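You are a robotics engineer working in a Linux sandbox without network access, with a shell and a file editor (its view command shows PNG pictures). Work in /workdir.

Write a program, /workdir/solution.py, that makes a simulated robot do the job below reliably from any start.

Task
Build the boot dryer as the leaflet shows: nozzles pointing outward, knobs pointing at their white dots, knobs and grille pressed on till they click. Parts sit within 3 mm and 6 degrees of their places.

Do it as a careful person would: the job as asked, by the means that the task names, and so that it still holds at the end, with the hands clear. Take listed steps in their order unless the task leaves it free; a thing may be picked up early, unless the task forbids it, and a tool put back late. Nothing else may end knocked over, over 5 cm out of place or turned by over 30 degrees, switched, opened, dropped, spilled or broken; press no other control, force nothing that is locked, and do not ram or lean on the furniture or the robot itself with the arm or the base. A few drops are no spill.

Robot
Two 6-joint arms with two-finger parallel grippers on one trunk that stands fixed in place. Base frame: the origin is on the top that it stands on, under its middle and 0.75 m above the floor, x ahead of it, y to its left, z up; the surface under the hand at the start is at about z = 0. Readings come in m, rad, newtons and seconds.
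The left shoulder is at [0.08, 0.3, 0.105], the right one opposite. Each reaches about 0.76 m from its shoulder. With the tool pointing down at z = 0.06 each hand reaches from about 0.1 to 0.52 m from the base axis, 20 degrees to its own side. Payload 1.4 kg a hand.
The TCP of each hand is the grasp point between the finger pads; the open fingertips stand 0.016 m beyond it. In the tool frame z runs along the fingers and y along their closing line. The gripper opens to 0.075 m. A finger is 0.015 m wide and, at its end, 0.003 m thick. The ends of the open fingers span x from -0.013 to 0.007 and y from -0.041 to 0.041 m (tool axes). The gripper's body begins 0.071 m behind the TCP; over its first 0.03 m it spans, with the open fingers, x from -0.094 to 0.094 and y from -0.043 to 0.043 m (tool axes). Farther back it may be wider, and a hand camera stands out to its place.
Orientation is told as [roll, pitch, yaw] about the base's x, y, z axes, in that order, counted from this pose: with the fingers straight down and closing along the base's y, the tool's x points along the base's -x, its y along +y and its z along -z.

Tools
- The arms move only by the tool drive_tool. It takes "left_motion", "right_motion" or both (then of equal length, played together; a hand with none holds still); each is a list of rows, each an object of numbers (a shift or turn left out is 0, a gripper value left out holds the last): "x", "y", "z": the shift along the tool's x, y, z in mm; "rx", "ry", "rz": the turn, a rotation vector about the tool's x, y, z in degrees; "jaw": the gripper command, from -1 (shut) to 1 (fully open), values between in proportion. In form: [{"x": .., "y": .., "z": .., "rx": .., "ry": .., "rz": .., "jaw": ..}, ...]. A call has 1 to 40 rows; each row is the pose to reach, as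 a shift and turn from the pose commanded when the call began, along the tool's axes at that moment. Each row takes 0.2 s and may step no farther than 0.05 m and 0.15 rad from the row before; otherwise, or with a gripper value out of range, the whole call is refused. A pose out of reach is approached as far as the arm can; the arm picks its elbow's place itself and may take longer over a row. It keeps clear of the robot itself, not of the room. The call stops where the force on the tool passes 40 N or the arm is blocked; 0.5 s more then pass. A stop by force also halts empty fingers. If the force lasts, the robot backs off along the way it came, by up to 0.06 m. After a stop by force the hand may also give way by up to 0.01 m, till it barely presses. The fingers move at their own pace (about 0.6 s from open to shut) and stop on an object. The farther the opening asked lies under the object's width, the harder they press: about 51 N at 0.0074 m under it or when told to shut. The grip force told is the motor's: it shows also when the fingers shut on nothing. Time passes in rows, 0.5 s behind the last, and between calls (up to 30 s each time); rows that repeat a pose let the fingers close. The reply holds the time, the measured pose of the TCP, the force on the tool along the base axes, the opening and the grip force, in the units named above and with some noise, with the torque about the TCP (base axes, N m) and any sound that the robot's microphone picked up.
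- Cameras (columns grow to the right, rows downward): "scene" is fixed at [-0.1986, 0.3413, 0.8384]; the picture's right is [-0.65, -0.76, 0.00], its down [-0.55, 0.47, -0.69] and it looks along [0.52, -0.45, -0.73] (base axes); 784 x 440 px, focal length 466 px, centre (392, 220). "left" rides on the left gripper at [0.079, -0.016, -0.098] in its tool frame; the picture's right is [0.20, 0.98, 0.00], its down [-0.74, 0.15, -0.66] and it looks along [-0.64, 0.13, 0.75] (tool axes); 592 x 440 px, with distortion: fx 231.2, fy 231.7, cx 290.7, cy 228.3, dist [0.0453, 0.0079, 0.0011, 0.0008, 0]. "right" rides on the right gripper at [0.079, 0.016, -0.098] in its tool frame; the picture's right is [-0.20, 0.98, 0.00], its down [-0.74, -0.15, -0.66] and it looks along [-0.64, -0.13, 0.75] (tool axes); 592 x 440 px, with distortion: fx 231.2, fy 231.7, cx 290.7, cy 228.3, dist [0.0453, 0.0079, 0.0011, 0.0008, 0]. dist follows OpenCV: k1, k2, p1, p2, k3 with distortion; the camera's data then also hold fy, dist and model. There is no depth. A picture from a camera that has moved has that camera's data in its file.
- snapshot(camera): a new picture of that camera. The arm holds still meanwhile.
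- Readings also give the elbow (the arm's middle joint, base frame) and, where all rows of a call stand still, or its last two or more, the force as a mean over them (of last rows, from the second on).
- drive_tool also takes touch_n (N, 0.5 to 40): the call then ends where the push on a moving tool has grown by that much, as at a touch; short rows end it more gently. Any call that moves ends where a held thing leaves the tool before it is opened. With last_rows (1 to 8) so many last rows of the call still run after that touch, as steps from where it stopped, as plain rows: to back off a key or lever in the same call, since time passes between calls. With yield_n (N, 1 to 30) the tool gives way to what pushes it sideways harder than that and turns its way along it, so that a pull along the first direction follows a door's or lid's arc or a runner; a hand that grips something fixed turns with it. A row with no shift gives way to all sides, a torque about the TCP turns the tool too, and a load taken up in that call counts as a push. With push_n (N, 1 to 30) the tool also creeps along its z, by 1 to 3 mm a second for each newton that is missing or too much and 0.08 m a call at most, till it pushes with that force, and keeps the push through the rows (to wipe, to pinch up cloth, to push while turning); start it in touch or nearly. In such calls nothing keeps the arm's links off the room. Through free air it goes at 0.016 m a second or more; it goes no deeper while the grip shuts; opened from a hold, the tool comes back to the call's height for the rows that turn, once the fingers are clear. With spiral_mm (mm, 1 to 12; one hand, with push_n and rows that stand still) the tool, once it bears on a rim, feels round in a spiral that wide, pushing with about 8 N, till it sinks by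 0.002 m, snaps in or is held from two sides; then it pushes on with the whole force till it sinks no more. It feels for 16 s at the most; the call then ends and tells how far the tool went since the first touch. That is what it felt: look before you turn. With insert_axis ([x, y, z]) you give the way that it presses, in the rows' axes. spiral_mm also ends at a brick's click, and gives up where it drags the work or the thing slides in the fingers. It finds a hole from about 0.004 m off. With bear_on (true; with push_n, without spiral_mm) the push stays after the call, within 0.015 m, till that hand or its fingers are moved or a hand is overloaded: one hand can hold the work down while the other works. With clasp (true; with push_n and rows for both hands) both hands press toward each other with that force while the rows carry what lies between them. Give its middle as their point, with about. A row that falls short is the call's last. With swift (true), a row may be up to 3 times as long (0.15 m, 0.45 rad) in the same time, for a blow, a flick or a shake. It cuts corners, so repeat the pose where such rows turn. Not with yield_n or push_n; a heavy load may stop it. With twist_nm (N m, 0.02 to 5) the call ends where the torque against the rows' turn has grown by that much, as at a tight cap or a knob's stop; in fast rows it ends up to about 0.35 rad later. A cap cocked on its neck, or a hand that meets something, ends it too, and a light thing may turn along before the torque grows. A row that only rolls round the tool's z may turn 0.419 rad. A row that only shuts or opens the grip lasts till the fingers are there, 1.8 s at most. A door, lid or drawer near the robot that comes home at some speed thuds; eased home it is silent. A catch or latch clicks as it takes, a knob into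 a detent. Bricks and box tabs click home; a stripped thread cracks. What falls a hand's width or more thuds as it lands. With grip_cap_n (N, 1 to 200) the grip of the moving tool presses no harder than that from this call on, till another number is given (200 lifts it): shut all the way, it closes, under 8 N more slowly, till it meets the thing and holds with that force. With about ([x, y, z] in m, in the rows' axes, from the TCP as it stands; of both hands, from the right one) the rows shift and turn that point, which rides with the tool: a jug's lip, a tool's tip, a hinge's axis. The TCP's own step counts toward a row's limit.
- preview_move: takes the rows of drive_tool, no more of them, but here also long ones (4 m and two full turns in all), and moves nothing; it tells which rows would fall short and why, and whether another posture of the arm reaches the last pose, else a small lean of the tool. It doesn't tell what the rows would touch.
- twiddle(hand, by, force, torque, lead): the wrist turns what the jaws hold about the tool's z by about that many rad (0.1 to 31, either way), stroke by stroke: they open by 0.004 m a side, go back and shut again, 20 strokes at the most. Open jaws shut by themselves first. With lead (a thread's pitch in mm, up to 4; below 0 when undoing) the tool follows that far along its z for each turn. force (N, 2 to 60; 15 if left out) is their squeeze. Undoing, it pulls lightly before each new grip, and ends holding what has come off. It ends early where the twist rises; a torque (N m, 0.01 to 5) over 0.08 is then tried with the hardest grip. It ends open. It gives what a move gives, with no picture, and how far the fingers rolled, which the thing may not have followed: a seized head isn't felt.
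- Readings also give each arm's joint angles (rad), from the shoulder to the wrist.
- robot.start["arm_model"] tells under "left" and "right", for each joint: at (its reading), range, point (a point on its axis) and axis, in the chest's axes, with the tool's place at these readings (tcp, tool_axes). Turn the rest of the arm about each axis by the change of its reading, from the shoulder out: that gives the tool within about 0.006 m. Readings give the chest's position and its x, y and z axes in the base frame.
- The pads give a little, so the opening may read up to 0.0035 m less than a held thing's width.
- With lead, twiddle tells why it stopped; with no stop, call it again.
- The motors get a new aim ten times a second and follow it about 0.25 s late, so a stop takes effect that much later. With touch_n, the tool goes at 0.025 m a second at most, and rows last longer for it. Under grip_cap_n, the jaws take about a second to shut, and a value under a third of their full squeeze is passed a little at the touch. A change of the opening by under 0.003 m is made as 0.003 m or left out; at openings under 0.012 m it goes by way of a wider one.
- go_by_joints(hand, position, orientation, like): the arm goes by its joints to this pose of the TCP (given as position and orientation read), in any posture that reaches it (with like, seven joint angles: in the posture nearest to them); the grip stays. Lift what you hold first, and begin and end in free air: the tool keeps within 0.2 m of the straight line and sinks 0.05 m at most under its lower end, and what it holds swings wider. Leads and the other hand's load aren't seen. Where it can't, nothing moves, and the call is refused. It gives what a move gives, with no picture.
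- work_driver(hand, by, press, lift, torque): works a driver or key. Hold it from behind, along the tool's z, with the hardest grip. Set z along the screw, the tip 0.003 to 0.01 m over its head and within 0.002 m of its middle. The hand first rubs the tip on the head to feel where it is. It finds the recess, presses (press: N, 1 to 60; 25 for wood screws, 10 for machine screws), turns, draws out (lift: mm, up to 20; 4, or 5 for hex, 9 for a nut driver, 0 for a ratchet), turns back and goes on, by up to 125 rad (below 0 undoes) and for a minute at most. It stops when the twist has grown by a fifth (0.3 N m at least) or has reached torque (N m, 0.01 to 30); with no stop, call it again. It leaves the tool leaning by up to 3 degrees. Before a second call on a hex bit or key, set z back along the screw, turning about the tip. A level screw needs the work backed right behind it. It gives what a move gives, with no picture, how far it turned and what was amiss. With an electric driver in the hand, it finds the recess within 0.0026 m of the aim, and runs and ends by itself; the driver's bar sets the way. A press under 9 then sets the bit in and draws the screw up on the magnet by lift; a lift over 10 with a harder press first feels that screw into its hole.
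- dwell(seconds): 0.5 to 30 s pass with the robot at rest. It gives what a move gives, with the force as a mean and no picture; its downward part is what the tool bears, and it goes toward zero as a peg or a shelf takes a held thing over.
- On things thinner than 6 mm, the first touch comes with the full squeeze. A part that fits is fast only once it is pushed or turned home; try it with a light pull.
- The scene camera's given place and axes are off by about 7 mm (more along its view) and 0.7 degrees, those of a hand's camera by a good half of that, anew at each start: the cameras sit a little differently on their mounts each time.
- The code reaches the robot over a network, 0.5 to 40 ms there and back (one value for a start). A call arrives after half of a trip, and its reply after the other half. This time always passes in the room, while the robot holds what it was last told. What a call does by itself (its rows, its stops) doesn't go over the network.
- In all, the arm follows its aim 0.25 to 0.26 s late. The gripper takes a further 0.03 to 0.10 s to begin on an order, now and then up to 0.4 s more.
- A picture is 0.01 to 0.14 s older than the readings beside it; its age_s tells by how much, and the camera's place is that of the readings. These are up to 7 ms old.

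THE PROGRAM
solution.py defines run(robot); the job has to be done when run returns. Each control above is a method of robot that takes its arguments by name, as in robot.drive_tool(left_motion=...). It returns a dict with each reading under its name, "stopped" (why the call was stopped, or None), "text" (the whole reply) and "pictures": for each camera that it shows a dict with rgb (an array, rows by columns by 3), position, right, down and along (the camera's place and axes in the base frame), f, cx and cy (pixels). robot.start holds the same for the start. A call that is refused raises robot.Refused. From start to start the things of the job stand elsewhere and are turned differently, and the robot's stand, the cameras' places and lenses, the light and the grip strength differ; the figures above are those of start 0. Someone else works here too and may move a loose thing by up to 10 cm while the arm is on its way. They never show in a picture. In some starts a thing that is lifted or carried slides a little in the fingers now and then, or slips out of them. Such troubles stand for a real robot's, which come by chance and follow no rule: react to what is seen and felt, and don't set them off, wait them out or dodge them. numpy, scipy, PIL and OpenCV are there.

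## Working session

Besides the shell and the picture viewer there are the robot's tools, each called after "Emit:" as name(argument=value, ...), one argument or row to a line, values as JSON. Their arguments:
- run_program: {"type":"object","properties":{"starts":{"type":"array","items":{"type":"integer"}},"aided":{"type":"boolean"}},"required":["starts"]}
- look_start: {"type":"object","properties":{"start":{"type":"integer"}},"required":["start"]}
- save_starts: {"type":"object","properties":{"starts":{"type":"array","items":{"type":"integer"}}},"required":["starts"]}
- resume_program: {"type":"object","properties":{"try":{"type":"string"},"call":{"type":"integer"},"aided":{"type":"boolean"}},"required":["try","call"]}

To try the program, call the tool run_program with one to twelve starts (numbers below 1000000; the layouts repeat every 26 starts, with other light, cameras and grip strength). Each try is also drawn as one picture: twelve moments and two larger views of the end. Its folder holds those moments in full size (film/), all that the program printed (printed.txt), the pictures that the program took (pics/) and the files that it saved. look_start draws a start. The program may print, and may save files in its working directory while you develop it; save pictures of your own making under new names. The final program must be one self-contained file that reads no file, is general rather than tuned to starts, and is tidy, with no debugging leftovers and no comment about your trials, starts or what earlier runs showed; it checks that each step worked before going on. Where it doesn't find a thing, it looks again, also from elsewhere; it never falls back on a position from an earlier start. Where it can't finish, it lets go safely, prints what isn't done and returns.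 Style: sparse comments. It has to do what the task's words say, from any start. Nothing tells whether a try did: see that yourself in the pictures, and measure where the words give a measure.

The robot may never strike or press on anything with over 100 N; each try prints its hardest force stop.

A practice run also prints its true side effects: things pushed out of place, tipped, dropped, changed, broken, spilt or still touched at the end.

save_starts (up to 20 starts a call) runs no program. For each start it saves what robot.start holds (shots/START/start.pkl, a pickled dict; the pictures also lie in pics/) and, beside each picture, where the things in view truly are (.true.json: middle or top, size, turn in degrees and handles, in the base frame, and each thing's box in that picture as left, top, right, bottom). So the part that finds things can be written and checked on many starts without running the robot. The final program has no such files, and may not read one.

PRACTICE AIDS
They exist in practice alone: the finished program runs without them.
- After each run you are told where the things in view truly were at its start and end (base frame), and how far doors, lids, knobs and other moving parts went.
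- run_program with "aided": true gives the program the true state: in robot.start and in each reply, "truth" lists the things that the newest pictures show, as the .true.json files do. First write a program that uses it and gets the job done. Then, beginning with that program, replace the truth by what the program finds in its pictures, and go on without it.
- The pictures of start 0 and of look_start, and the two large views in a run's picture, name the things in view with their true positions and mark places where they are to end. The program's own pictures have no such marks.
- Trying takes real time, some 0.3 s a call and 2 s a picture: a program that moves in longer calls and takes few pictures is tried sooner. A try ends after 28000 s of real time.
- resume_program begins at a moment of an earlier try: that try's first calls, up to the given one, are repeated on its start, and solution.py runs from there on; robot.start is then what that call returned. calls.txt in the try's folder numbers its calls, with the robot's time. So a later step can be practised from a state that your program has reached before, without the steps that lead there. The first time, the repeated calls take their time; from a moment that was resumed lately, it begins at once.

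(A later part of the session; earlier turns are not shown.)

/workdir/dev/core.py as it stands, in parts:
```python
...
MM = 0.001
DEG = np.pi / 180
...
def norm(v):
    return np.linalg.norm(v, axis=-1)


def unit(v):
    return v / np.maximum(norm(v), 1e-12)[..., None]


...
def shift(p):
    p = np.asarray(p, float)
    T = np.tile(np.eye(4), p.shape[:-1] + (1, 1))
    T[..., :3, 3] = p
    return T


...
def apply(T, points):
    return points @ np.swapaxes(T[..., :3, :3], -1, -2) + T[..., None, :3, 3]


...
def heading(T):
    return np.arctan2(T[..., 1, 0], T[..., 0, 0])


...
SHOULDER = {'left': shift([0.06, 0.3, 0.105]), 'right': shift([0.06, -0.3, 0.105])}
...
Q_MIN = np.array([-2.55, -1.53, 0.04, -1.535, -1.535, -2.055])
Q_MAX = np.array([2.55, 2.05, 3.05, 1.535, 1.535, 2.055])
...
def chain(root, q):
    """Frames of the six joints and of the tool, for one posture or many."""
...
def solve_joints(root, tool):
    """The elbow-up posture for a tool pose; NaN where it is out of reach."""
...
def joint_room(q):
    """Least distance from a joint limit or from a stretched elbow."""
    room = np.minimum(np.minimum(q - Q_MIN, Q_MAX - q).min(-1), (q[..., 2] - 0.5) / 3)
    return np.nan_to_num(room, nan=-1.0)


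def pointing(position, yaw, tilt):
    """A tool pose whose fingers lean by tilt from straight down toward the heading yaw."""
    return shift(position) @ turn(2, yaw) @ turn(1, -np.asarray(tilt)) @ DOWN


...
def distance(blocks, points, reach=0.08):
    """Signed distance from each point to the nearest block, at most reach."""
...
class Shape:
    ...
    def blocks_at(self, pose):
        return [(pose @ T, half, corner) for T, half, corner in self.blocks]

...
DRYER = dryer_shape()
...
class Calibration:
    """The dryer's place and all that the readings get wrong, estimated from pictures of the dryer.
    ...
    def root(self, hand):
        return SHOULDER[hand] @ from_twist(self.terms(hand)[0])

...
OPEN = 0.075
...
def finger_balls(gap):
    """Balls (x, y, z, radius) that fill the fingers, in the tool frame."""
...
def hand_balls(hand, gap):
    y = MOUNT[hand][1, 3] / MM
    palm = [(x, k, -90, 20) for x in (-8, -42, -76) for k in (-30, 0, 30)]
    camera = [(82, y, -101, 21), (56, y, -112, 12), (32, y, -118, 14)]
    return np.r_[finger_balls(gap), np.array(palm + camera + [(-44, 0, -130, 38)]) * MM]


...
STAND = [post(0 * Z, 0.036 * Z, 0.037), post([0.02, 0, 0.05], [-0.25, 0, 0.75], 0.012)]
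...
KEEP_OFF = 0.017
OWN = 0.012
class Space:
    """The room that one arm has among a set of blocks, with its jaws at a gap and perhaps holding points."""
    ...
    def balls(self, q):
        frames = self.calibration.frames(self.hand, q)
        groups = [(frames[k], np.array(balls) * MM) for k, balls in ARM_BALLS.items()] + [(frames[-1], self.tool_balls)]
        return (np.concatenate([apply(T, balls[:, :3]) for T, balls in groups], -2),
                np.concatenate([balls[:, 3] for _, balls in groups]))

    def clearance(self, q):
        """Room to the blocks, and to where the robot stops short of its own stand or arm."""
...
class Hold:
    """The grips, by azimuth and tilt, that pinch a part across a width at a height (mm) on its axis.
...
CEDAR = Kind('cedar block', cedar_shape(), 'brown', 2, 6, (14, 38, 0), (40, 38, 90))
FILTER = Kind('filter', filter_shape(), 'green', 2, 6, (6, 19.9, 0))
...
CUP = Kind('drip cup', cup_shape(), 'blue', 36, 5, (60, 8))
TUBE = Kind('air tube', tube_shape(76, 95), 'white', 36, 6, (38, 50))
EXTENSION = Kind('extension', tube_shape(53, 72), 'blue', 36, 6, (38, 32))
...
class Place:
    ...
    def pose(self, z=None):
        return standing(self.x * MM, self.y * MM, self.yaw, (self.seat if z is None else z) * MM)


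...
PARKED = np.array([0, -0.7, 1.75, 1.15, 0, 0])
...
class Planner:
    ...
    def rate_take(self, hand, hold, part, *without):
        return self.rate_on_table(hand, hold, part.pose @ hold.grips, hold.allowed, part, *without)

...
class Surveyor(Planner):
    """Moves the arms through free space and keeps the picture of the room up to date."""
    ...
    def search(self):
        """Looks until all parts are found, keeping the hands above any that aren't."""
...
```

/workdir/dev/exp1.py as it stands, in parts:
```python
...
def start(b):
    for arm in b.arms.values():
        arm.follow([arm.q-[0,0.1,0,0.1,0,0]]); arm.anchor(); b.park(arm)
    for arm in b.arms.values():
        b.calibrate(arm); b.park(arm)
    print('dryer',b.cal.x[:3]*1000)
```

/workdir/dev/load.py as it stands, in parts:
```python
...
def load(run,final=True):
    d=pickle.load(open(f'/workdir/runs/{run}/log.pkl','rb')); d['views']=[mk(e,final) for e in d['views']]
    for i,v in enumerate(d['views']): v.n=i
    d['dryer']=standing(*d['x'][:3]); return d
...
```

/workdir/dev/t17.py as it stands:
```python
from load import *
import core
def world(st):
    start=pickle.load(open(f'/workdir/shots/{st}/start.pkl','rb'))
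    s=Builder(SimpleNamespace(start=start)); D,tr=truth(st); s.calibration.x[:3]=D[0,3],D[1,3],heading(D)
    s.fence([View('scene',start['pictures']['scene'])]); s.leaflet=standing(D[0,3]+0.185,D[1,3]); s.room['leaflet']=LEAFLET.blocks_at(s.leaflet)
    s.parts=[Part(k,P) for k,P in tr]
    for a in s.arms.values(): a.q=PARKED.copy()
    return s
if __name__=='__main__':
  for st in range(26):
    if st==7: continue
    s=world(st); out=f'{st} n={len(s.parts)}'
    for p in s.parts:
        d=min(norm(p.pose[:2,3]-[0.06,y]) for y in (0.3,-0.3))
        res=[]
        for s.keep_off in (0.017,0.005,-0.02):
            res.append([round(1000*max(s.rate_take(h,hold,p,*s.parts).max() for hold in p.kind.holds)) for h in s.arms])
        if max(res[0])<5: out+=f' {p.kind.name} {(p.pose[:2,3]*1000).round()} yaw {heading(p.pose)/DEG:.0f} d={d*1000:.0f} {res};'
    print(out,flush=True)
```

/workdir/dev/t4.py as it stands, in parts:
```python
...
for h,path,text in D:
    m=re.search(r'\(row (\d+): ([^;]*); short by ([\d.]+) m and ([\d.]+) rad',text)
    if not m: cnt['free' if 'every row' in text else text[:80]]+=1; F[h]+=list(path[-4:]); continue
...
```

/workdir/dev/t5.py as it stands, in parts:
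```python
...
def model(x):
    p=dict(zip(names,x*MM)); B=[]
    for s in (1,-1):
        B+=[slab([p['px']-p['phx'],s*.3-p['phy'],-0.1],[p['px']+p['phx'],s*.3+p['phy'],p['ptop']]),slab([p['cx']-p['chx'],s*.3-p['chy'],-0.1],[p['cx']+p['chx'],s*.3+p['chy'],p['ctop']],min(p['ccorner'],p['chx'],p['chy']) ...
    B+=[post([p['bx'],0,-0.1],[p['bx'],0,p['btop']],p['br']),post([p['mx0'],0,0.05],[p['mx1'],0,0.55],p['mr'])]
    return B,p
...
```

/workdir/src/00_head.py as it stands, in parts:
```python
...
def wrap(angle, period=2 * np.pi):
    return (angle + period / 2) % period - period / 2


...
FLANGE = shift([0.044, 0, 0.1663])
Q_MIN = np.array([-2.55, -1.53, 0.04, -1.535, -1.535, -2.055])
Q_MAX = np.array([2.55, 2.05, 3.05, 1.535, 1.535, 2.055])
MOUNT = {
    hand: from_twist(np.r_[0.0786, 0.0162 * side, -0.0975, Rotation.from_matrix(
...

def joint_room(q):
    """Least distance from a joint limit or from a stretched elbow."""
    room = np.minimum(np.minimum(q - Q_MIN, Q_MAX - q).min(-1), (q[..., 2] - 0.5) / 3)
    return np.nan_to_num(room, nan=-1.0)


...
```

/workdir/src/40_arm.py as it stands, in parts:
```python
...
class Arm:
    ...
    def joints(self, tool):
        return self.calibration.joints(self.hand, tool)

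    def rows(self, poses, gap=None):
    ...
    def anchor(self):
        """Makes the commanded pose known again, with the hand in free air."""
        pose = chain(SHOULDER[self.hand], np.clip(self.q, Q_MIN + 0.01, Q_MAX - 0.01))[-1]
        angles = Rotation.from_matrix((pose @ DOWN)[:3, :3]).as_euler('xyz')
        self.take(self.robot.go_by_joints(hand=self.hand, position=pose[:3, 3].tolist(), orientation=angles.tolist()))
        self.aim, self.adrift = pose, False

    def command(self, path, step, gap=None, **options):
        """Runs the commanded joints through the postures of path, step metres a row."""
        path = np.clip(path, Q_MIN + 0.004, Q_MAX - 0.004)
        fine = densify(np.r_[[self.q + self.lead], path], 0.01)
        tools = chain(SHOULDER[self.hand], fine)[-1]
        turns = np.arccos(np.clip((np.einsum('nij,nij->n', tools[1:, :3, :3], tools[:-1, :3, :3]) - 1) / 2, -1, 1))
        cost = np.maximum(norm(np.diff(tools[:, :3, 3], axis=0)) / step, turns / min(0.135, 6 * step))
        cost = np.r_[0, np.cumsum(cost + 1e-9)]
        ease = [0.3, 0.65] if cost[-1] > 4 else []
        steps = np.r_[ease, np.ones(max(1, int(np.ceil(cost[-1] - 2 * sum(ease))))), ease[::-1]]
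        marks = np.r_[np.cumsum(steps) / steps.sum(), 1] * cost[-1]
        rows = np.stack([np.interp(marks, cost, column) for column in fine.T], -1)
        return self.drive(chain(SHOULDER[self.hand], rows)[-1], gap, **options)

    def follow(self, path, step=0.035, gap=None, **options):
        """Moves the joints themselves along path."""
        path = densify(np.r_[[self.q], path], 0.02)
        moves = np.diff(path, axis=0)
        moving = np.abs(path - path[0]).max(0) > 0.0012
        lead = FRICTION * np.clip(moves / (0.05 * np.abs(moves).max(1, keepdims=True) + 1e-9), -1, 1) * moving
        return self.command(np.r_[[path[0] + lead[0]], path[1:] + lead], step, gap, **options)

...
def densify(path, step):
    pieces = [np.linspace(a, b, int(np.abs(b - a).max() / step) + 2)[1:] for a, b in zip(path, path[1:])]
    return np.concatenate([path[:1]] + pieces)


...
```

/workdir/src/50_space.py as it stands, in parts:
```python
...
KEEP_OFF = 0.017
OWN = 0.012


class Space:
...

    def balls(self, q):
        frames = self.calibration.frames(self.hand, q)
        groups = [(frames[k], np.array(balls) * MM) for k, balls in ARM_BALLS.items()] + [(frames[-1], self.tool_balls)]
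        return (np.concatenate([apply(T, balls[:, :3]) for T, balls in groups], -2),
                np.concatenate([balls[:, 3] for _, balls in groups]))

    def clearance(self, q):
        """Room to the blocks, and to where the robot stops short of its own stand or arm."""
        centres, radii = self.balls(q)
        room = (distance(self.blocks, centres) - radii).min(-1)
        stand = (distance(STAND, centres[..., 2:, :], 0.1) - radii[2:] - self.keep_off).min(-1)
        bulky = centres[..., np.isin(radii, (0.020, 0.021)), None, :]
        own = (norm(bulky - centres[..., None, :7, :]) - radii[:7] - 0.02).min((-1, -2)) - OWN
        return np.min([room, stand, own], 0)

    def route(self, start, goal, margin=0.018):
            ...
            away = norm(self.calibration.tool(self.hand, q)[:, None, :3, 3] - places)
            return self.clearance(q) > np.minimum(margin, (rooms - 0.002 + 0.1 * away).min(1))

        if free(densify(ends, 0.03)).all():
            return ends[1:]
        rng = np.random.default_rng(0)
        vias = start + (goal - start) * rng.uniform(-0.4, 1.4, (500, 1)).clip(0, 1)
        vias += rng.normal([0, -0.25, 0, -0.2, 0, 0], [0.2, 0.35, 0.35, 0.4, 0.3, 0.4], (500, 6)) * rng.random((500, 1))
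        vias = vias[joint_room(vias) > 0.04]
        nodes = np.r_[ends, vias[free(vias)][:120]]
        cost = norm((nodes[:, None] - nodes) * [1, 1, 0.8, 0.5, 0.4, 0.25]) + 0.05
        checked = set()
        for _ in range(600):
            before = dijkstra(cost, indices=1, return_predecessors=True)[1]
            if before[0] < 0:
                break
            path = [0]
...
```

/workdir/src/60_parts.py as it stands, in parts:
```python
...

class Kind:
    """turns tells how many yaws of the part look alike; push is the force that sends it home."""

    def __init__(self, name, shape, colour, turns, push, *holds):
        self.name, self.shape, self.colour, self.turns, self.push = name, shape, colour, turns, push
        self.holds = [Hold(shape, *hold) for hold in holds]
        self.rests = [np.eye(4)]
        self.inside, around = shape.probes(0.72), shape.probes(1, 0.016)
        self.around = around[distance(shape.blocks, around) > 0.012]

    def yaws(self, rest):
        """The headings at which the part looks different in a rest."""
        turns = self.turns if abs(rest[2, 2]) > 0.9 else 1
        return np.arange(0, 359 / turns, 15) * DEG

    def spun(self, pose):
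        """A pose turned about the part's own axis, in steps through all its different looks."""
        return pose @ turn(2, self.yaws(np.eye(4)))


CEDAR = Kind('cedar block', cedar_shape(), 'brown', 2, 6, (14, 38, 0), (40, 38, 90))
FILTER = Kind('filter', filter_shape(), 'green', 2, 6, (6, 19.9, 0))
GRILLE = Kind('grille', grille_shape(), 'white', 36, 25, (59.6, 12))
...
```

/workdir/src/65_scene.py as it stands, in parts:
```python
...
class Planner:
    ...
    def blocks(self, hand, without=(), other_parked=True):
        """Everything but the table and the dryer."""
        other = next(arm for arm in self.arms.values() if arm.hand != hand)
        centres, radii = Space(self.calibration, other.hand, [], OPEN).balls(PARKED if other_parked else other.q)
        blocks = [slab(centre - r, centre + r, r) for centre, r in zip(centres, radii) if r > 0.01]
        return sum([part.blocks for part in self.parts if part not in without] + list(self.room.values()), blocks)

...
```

```bash
cd /workdir; cat > solution.py <<'EOF'
import sys; sys.path.insert(0,'/workdir/dev')
from debug import *
def run(robot):
    s=Surveyor(robot); rng=np.random.default_rng(int(time.time()*1000)%100000)
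    out=[]; t=time.time()
    for arm in s.arms.values():
        arm.follow([arm.q - [0, 0.25, 0, 0, 0, 0]]); arm.anchor(); arm.follow([PARKED],gap=0.03 if arm.hand=='left' else OPEN)
    pickle.dump(robot.start['arm_model'],open('model.pkl','wb'))
    while len(out)<1800 and time.time()-t<500:
        arm=s.arms['right' if len(out)%3 else 'left']; root=SHOULDER[arm.hand]
        a=rng.uniform(-3.1,3.1); r=rng.uniform(0.05,0.16) if rng.random()<0.75 else rng.uniform(0.15,0.4)
        P=pointing(root[:3,3]*[1,1,0]+[r*np.cos(a),r*np.sin(a),rng.uniform(0.015,0.08)],rng.uniform(-np.pi,np.pi),rng.uniform(-0.7,0.8))
        q=solve_joints(root,P)
        if joint_room(q)<0.01: continue
        sp=Space(s.calibration,arm.hand,[],arm.gap)
        c=sp.clearance(q[None])[0]
        if not -0.022<c<0.022: continue
        try: q2=solve_joints(root,shift(0.06*unit(np.r_[np.cos(a),np.sin(a),0.5]))@P); assert joint_room(q2)>0
        except AssertionError: continue
        q1=q2.copy(); q1[1:4]=PARKED[1:4]
        path=np.r_[np.linspace(arm.q,q1,6)[1:],np.linspace(q1,q2,4)[1:],[q]]
        txt=robot.preview_move(**arm.rows(chain(root,path)[-1]))['text']
        out.append((arm.hand,q,arm.gap,c,txt))
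    pickle.dump(out,open('prev.pkl','wb')); print(len(out),time.time()-t)
EOF
```

```text
(no output)
```

Emit:
run_program(
  starts=[1,1],
)

```text
start 1: the program ran to its end; ended at 40 s after 1806 calls; force stops 0; side effects: none; picture: runs/014_start1/film.png
truly, at the start (base frame, m): boot dryer base middle [0.334, -0.008, 0.042], turned -90.0 degrees; cedar scent block middle [0.075, -0.157, 0.023], turned -24.0 degrees; drip cup middle [0.163, 0.492, 0.007], turned -160.0 degrees; long air tube middle [0.205, 0.376, 0.048], turned 133.0 degrees; shoe nozzle middle [0.401, 0.206, 0.04], turned -50.0 degrees; drip cup middle [0.52, -0.288, 0.007], turned 162.0 degrees; long air tube middle [0.115, -0.4, 0.048], turned 87.0 degrees; shoe nozzle middle [0.333, -0.247, 0.04], turned 6.0 degrees; drip cup middle [0.026, 0.157, 0.007], turned 143.0 degrees; long air tube middle [0.53, 0.368, 0.048], turned -32.0 degrees; short extension tube middle [0.362, 0.404, 0.036], turned -73.0 degrees; boot nozzle middle [0.444, 0.342, 0.048], turned 144.0 degrees; drip cup middle [0.404, -0.522, 0.007], turned -23.0 degrees; long air tube middle [0.458, -0.37, 0.048], turned -91.0 degrees; short extension tube middle [0.38, -0.344, 0.036], turned 168.0 degrees; boot nozzle middle [0.314, -0.377, 0.048], turned -93.0 degrees
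truly, at the end (base frame, m): boot dryer base middle [0.334, -0.008, 0.042], turned -90.0 degrees; cedar scent block middle [0.075, -0.157, 0.023], turned -24.0 degrees; drip cup middle [0.163, 0.492, 0.007], turned -160.0 degrees; long air tube middle [0.205, 0.376, 0.048], turned 133.0 degrees; shoe nozzle middle [0.401, 0.206, 0.04], turned -50.0 degrees; drip cup middle [0.52, -0.288, 0.007], turned 162.0 degrees; long air tube middle [0.115, -0.4, 0.048], turned 87.0 degrees; shoe nozzle middle [0.333, -0.247, 0.04], turned 6.0 degrees; drip cup middle [0.026, 0.157, 0.007], turned 143.0 degrees; long air tube middle [0.53, 0.368, 0.048], turned -32.0 degrees; short extension tube middle [0.362, 0.404, 0.036], turned -73.0 degrees; boot nozzle middle [0.444, 0.342, 0.048], turned 144.0 degrees; drip cup middle [0.404, -0.522, 0.007], turned -23.0 degrees; long air tube middle [0.458, -0.37, 0.048], turned -91.0 degrees; short extension tube middle [0.38, -0.344, 0.036], turned 168.0 degrees; boot nozzle middle [0.314, -0.377, 0.048], turned -93.0 degrees
1800 282.1225070953369
```

```bash
cd /workdir/dev; cat > t18.py <<'EOF'
from load import *
import re
out=pickle.load(open('../runs/014_start1/prev.pkl','rb'))
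from collections import Counter
print(Counter(re.sub(r'[-\d.]+','',t)[:90] for *_,t in out).most_common(12))
rows=[]
for hand,q,gap,c,t in out:
    if t.startswith('every'): rows.append((hand,q,gap,c,0))
    elif 'short: row 9 (' in t and 'body' in t: rows.append((hand,q,gap,c,max(float(re.search(r'short by ([\d.]+)',t).group(1)),0.001)))
c=np.array([r[3] for r in rows]); b=np.array([r[4]>0 for r in rows])
for lo in np.arange(-22,22,4): 
    m=(c>=lo*MM)&(c<(lo+4)*MM); print(lo,m.sum(),b[m].mean().round(2))
pickle.dump(rows,open('prev_rows.pkl','wb'))
print(pickle.load(open('../runs/014_start1/model.pkl','rb')))
EOF
python3 t18.py
```

```text
[('every row is in reach', 629), ("right hand would fall short: row  (row : the arm would meet the robot's body; short by  m ", 613), ("left hand would fall short: row  (row : the arm would meet the robot's body; short by  m a", 291), ("right hand would fall short: row , ,  (row : the arm would meet the robot's body; short by", 57), ("right hand would fall short: row ,  (row : the arm would meet the robot's body; short by  ", 44), ('right hand would fall short: row ,  (row : joint  at its end ( is at the shoulder); short ', 43), ("left hand would fall short: row , ,  (row : the arm would meet the robot's body; short by ", 23), ('left hand would fall short: row ,  (row : joint  at its end ( is at the shoulder); short b', 19), ('left hand would fall short: row  (row : joint  at its end ( is at the shoulder); short by ', 17), ('right hand would fall short: row  (row : joint  at its end ( is at the shoulder); short by', 13), ("left hand would fall short: row ,  (row : the arm would meet the robot's body; short by  m", 13), ('right hand would fall short: row , , ,  (row : joint  at its end ( is at the shoulder); sh', 9)]
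-22 193 0.99
-18 161 0.98
-14 183 0.95
-10 172 0.85
-6 148 0.74
-2 142 0.51
2 133 0.26
6 124 0.07
10 113 0.04
14 80 0.01
18 77 0.0
{'left': {'at': [0.00925, 0.44768, 0.0, 1.27357, 1.43117, 1.55963, 0.01204], 'range': [[-2.58309, 3.01942], [-1.53589, 2.05949], [0.0, 0.0], [0.03491, 3.05433], [-1.53589, 1.53589], [0.03491, 3.10669], [-2.05949, 2.05949]], 'point': [[0.06, 0.3, -0.0409], [0.08, 0.2998, 0.0], [0.08, 0.2998, 0.0], [0.1943, 0.2987, 0.238], [0.4455, 0.2964, 0.2607], [0.4842, 0.2961, 0.1862], [0.4443, 0.2961, 0.1514]], 'axis': [[0.0, 0.0, -1.0], [0.0093, 1.0, 0.0], [0.0, 0.0, 0.0], [0.0093, 1.0, 0.0], [0.0093, 1.0, 0.0], [0.9999, -0.0093, -0.0106], [0.0108, 0.011, 0.9999]], 'slides': [False, False, False, False, False, False, False], 'tcp': [0.3989, 0.2945, 0.0209], 'tool_axes': [[-0.9999, -0.0028, 0.0108], [-0.003, 0.9999, -0.011], [-0.0108, -0.011, -0.9999]]}, 'right': {'at': [0.0089, 0.44366, 0.0, 1.27828, 1.431, 1.56015, 0.01553], 'range': [[-2.58309, 3.01942], [-1.53589, 2.05949], [0.0, 0.0], [0.03491, 3.05433], [-1.53589, 1.53589], [0.03491, 3.10669], [-2.05949, 2.05949]], 'point': [[0.06, -0.3, -0.0409], [0.08, -0.2998, 0.0], [0.08, -0.2998, 0.0], [0.1933, -0.2988, 0.2385], [0.4445, -0.2965, 0.2609], [0.4832, -0.2962, 0.1865], [0.4433, -0.2962, 0.1516]], 'axis': [[0.0, 0.0, 1.0], [-0.0089, 1.0, 0.0], [0.0, 0.0, 0.0], [-0.0089, 1.0, 0.0], [-0.0089, 1.0, 0.0], [-0.9999, -0.0089, 0.0112], [-0.0113, 0.0105, -0.9999]], 'slides': [False, False, False, False, False, False, False], 'tcp': [0.3978, -0.2945, 0.0212], 'tool_axes': [[-0.9999, 0.0066, 0.0114], [0.0067, 0.9999, 0.0104], [-0.0113, 0.0105, -0.9999]]}}
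```

```bash
cd /workdir/dev; cat > t19.py <<'EOF'
from load import *
rows=pickle.load(open('prev_rows.pkl','rb')); cal=Calibration(); cal.x[:]=0
from collections import defaultdict
G=defaultdict(list)
for hand,q,gap,c,sh in rows:
    sp=Space(cal,hand,[],gap); ce,r=sp.balls(q[None]); ce=ce[0]
    nf=len(finger_balls(gap)); na=9
    names=['up']*2+['fore']*5+['w3','w4']+['finger']*nf+['palm']*9+['cam','br','br','motor']
    best=(9,)
    for j,b in enumerate(STAND):
        d=distance([b],ce,0.2)-r-KEEP_OFF; d[:2]=9; i=d.argmin(); best=min(best,(d[i],names[i],['foot','pole','plate','base','plate','base'][j]))
    for i,n in enumerate(names):
        if n in('palm','cam'):
            d=norm(ce[i]-ce[:7])-r[:7]-0.02-OWN; best=min(best,(d.min(),n,names[d.argmin()]))
    G[best[1:]+(round(gap,2),)*(best[1]=='finger')].append((best[0]*1000,sh>0))
for k,v in sorted(G.items(),key=lambda kv:-len(kv[1])):
    v=np.array(v); ths=np.arange(-25,25); err=[((v[:,0]<t)!=v[:,1]).sum() for t in ths]
    print(k,len(v),'best threshold',ths[np.argmin(err)],'errors',min(err),'max blocked',v[v[:,1]>0,0].max(initial=-99).round(),'min free',v[v[:,1]==0,0].min(initial=99).round())
EOF
python3 t19.py
```

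```text
('finger', 'plate', 0.07) 333 best threshold 1 errors 26 max blocked 11.0 min free -8.0
('finger', 'base', 0.07) 332 best threshold 2 errors 32 max blocked 13.0 min free -15.0
('cam', 'base') 318 best threshold -3 errors 51 max blocked 11.0 min free -21.0
('finger', 'plate', 0.03) 187 best threshold -1 errors 16 max blocked 5.0 min free -12.0
('cam', 'up') 122 best threshold 0 errors 25 max blocked 12.0 min free -14.0
('palm', 'base') 113 best threshold -1 errors 6 max blocked 0.0 min free -10.0
('finger', 'base', 0.03) 71 best threshold -2 errors 4 max blocked -1.0 min free -12.0
('cam', 'plate') 17 best threshold -8 errors 1 max blocked 15.0 min free -7.0
('cam', 'pole') 8 best threshold -10 errors 0 max blocked -10.0 min free -4.0
('palm', 'plate') 7 best threshold -8 errors 0 max blocked -8.0 min free -1.0
('finger', 'foot', 0.07) 4 best threshold -1 errors 0 max blocked -2.0 min free 1.0
('w3', 'pole') 4 best threshold -25 errors 0 max blocked -99.0 min free 5.0
('palm', 'pole') 3 best threshold 0 errors 0 max blocked -1.0 min free 7.0
('br', 'base') 2 best threshold -17 errors 0 max blocked -17.0 min free -5.0
('finger', 'foot', 0.03) 2 best threshold -3 errors 0 max blocked -4.0 min free 99.0
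('finger', 'pole', 0.07) 2 best threshold -15 errors 0 max blocked -16.0 min free 18.0
('w4', 'pole') 1 best threshold -25 errors 0 max blocked -99.0 min free -5.0
```

```bash
cd /workdir/dev; cat > t20.py <<'EOF'
from t17 import *
core.AZIMUTHS, core.TILTS = A,T_ = np.meshgrid(np.arange(72)*5*DEG, np.arange(-18,22)*3*DEG, indexing='ij')
H={CEDAR:[(14,38,0),(40,38,90)],FILTER:[(6,19.9,0),(46.6,8)],CUP:[(60,8)],EXTENSION:[(38,32),(38,46),(31,64)],TUBE:[(38,50),(38,68),(31,87)]}
def room(q,hand):
    lo,hi=Q_MIN.copy(),Q_MAX.copy()
    if hand=='left': lo[0]=-3.0
    else: hi[0]=3.0
    return np.nan_to_num(np.minimum(np.minimum(q-lo,hi-q).min(-1),(q[...,2]-0.45)/3),nan=-1)
for st in (0,2,10,11,15,20,22,24,25):
    s=world(st)
    for p in s.parts:
        d=min(norm(p.pose[:2,3]-[0.06,y]) for y in (0.3,-0.3))
        if d>0.14 or p.kind not in H or max(s.rate_take(h,hold,p,*s.parts).max() for hold in p.kind.holds for h in s.arms if 0 or True) >0.005 if False else d>0.125 or p.kind not in H: continue
        print(st,p.kind.name,(p.pose[:2,3]*1000).round(),round(heading(p.pose)/DEG),round(d*1000))
        for h in H[p.kind]:
          for tol in ((0.01,0.36) if len(h)>2 else (2,)):
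            hold=Hold(p.kind.shape,*h[:2]); ok=hold.allowed if len(h)<3 else np.abs(np.sin(A-h[2]*DEG))<tol
            out=f'     {h} tol {tol}'
            for hand in s.arms:
                gap=min(hold.width+0.016,OPEN); balls=hand_balls(hand,gap); tools=p.pose@hold.grips
                w=ok&((apply(tools,balls[:,:3])[...,2]-balls[:,3]).min(-1)>0.001)
                q=solve_joints(SHOULDER[hand],tools[w]); good=room(q,hand)>0.02
                if not good.any(): out+=f' | {hand} none'; continue
                c=Space(s.calibration,hand,DRYER.blocks_at(s.calibration.dryer),gap).clearance(q[good]); i=c.argmax()
                out+=f' | {hand} {c[i]*1000:.0f} n={(c>0.002).sum()} az {(A[w][good][i]+heading(p.pose))/DEG%360:.0f} t {T_[w][good][i]/DEG:.0f}'
            print(out)
EOF
python3 t20.py
```

```text
0 cedar block [ 129. -259.] 92 80
     (14, 38, 0) tol 0.01 | left -4 n=0 az 272 t 57 | right -3 n=0 az 92 t -21
     (14, 38, 0) tol 0.36 | left -0 n=0 az 252 t 54 | right 0 n=0 az 72 t -12
     (40, 38, 90) tol 0.01 | left none | right -1 n=0 az 2 t -12
     (40, 38, 90) tol 0.36 | left -50 n=0 az 162 t -54 | right 6 n=16 az 17 t -18
2 filter [159. 329.] -90 103
     (6, 19.9, 0) tol 0.01 | left 23 n=15 az 90 t -51 | right -11 n=0 az 90 t 51
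     (6, 19.9, 0) tol 0.36 | left 24 n=151 az 70 t -51 | right -3 n=0 az 100 t 48
     (46.6, 8) tol 2 | left 25 n=236 az 40 t -36 | right -9 n=0 az 120 t 48
2 drip cup [ 150. -295.] 89 90
     (60, 8) tol 2 | left 4 n=1 az 39 t -42 | right 17 n=67 az 349 t -39
10 filter [165. 309.] -19 105
     (6, 19.9, 0) tol 0.01 | left 11 n=10 az 341 t -30 | right none
     (6, 19.9, 0) tol 0.36 | left 14 n=90 az 321 t -33 | right none
     (46.6, 8) tol 2 | left 26 n=263 az 26 t -33 | right 3 n=1 az 126 t 48
11 cedar block [  -6. -358.] 88 88
     (14, 38, 0) tol 0.01 | left -40 n=0 az 268 t 57 | right 3 n=2 az 268 t -15
     (14, 38, 0) tol 0.36 | left -21 n=0 az 288 t 57 | right 4 n=14 az 258 t -18
     (40, 38, 90) tol 0.01 | left none | right -15 n=0 az 178 t 12
     (40, 38, 90) tol 0.36 | left none | right -9 n=0 az 183 t 9
11 extension [146. 340.] -59 95
     (38, 32) tol 2 | left 15 n=207 az 46 t -27 | right -10 n=0 az 126 t 57
     (38, 46) tol 2 | left 15 n=192 az 51 t -15 | right -3 n=0 az 131 t 63
     (31, 64) tol 2 | left 16 n=210 az 51 t -3 | right 0 n=0 az 131 t 63
15 cedar block [ -17. -281.] 131 79
     (14, 38, 0) tol 0.01 | left -20 n=0 az 311 t 42 | right 5 n=14 az 131 t -12
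     (14, 38, 0) tol 0.36 | left -6 n=0 az 291 t 48 | right 9 n=86 az 146 t -21
     (40, 38, 90) tol 0.01 | left -44 n=0 az 221 t 51 | right -28 n=0 az 221 t 12
     (40, 38, 90) tol 0.36 | left -31 n=0 az 241 t 57 | right -12 n=0 az 241 t -54
15 extension [149. 312.] -124 90
     (38, 32) tol 2 | left 12 n=115 az 26 t -27 | right -1 n=0 az 321 t -54
     (38, 46) tol 2 | left 11 n=93 az 31 t -15 | right -1 n=0 az 136 t 60
     (31, 64) tol 2 | left 12 n=81 az 31 t -3 | right 1 n=0 az 136 t 60
20 drip cup [177. 300.] -122 117
     (60, 8) tol 2 | left 28 n=377 az 18 t -30 | right 16 n=8 az 128 t 48
20 drip cup [ 163. -278.] -65 105
     (60, 8) tol 2 | left -6 n=0 az 260 t 48 | right 20 n=119 az 340 t -42
24 filter [180. 332.] -67 124
     (6, 19.9, 0) tol 0.01 | left 28 n=55 az 293 t -42 | right 24 n=2 az 113 t 51
     (6, 19.9, 0) tol 0.36 | left 28 n=427 az 293 t -42 | right 28 n=16 az 118 t 51
     (46.6, 8) tol 2 | left 28 n=699 az 318 t -36 | right 10 n=11 az 113 t 48
25 cedar block [ 154. -257.] 12 103
     (14, 38, 0) tol 0.01 | left none | right 7 n=3 az 12 t -15
     (14, 38, 0) tol 0.36 | left -20 n=0 az 32 t -42 | right 16 n=52 az 352 t -15
     (40, 38, 90) tol 0.01 | left -1 n=0 az 282 t 57 | right -2 n=0 az 102 t -15
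     (40, 38, 90) tol 0.36 | left 3 n=1 az 272 t 54 | right 7 n=19 az 82 t -12
25 drip cup [177. 258.] -121 124
     (60, 8) tol 2 | left 28 n=487 az 354 t -30 | right 28 n=89 az 314 t -42
```

```bash
cd /workdir; python3 - <<'EOF'
import re
def sub(f,a,b,n=1):
    s=open(f).read(); assert s.count(a)>=1,(f,a); assert n==0 or s.count(a)==n,(f,a,s.count(a)); open(f,'w').write(s.replace(a,b))
sub('src/00_head.py','''Q_MIN = np.array([-2.55, -1.53, 0.04, -1.535, -1.535, -2.055])
Q_MAX = np.array([2.55, 2.05, 3.05, 1.535, 1.535, 2.055])
''','''RANGE = {hand: np.array([[low, -1.53, 0.04, -1.535, -1.535, -2.055], [high, 2.05, 3.05, 1.535, 1.535, 2.055]])
         for hand, low, high in (('left', -3.0, 2.55), ('right', -2.55, 3.0))}
''')
sub('src/00_head.py','''def joint_room(q):
    """Least distance from a joint limit or from a stretched elbow."""
    room = np.minimum(np.minimum(q - Q_MIN, Q_MAX - q).min(-1), (q[..., 2] - 0.5) / 3)
    return np.nan_to_num(room, nan=-1.0)
''','''def joint_room(hand, q):
    """Least distance from a joint limit or from a stretched elbow."""
    low, high = RANGE[hand]
    return np.nan_to_num(np.minimum(np.minimum(q - low, high - q).min(-1), (q[..., 2] - 0.5) / 3), nan=-1.0)


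def in_range(hand, q, margin):
    return np.clip(q, RANGE[hand][0] + margin, RANGE[hand][1] - margin)
''')
sub('src/40_arm.py','''        return self.calibration.joints(self.hand, tool)
''','''        """The posture for a tool pose, as near as the joints' ranges allow."""
        return in_range(self.hand, self.calibration.joints(self.hand, tool), 0.02)
''')
sub('src/40_arm.py','np.clip(self.q, Q_MIN + 0.01, Q_MAX - 0.01)','in_range(self.hand, self.q, 0.01)')
sub('src/40_arm.py','''        path = np.clip(path, Q_MIN + 0.004, Q_MAX - 0.004)
        fine = densify(np.r_[[self.q + self.lead], path], 0.01)''','''        fine = densify(np.r_[[self.q + self.lead], in_range(self.hand, path, 0.004)], 0.01)''')
sub('src/50_space.py','joint_room(vias)','joint_room(self.hand, vias)')
sub('src/80_survey.py','joint_room(q)','joint_room(arm.hand, q)')
sub('src/50_space.py','''    def balls(self, q):
        frames = self.calibration.frames(self.hand, q)
''','''    def balls(self, frames):
''')
sub('src/50_space.py','''        """Room to the blocks, and to where the robot stops short of its own stand or arm."""
        centres, radii = self.balls(q)
        room = (distance(self.blocks, centres) - radii).min(-1)
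        stand = (distance(STAND, centres[..., 2:, :], 0.1) - radii[2:] - self.keep_off).min(-1)
        bulky = centres[..., np.isin(radii, (0.020, 0.021)), None, :]
        own = (norm(bulky - centres[..., None, :7, :]) - radii[:7] - 0.02).min((-1, -2)) - OWN
        return np.min([room, stand, own], 0)
''','''        """Room to the blocks, and to where the robot, going by its readings, stops short of its stand or arm."""
        centres, radii = self.balls(self.calibration.frames(self.hand, q))
        room = (distance(self.blocks, centres) - radii).min(-1)
        centres, _ = self.balls(chain(SHOULDER[self.hand], q))
        stand = (distance(STAND, centres[..., 2:, :], 0.1) - radii[2:]).min(-1)
        bulky = centres[..., np.isin(radii, (0.020, 0.021)), None, :]
        own = (norm(bulky - centres[..., None, :7, :]) - radii[:7] - 0.015).min((-1, -2))
        return np.minimum(room, np.minimum(stand, own) - self.keep_off)
''')
sub('src/50_space.py','OWN = 0.012\n','')
sub('src/65_scene.py','''        centres, radii = Space(self.calibration, other.hand, [], OPEN).balls(PARKED if other_parked else other.q)
''','''        frames = self.calibration.frames(other.hand, PARKED if other_parked else other.q)
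        centres, radii = Space(self.calibration, other.hand, [], OPEN).balls(frames)
''')
EOF
cat > /tmp/parts_head.py <<'EOF'


# ---------------------------------------------------------------- the parts and the leaflet's steps

AZIMUTHS, TILTS = np.meshgrid(np.arange(36) * 10 * DEG, np.arange(-29, 31) * 6 * DEG, indexing='ij')


class Hold:
    """The grips, by azimuth and tilt, that pinch a part across a width at a height (mm) on its axis.

    Flat faces take the azimuth `facing` or its opposite, within a tolerance (degrees).
    """

    def __init__(self, shape, width, height, facing=0, tolerance=90):
        self.width, self.point = width * MM, height * MM * Z
        self.opening, self.parting = min(OPEN, self.width + 0.026), min(OPEN, self.width + 0.014)
        self.pad = (0.012 if height < 20 else 0.008) * Z
        self.grips = pointing(np.tile(self.point, AZIMUTHS.shape + (1,)), AZIMUTHS, TILTS) @ shift(-self.pad)
        balls = hand_balls('left', self.width)
        self.allowed = (distance(shape.blocks, apply(self.grips, balls[:, :3])) - balls[:, 3]).min(-1) > -0.002
        askew = np.abs(wrap(AZIMUTHS - facing * DEG, np.pi))
        self.allowed &= askew < (tolerance + 1) * DEG
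        self.cost = 0.008 * np.abs(TILTS - 12 * DEG) + (0.02 * askew if tolerance < 90 else 0)
EOF
python3 - <<'EOF'
s=open('/workdir/src/60_parts.py').read()
s=open('/tmp/parts_head.py').read()+s[s.index('\n\nclass Kind'):]
s=s.replace("(14, 38, 0), (40, 38, 90))","(14, 38, 0, 0), (41, 38, 90, 30))").replace("6, (6, 19.9, 0))","6, (6, 19.9, 0, 0), (46.6, 8))")
open('/workdir/src/60_parts.py','w').write(s)
EOF
grep -n "Q_MIN\|Q_MAX\|OWN\|joint_room" src/*.py
```

```text
src/00_head.py:113:DOWN = np.diag([-1.0, 1, -1, 1])
src/00_head.py:160:def joint_room(hand, q):
src/00_head.py:172:    return shift(position) @ turn(2, yaw) @ turn(1, -np.asarray(tilt)) @ DOWN
src/40_arm.py:23:        self.read[:3, :3] = Rotation.from_euler('xyz', reply[self.hand + '_orientation']).as_matrix() @ DOWN[:3, :3]
src/40_arm.py:66:        angles = Rotation.from_matrix((pose @ DOWN)[:3, :3]).as_euler('xyz')
src/50_space.py:69:        vias = vias[joint_room(self.hand, vias) > 0.04]
src/65_scene.py:68:        room = np.min([(joint_room(stage) - 0.035) / 8 for stage in q], 0)
src/80_survey.py:89:        q = q[joint_room(arm.hand, q) > 0.06]
```

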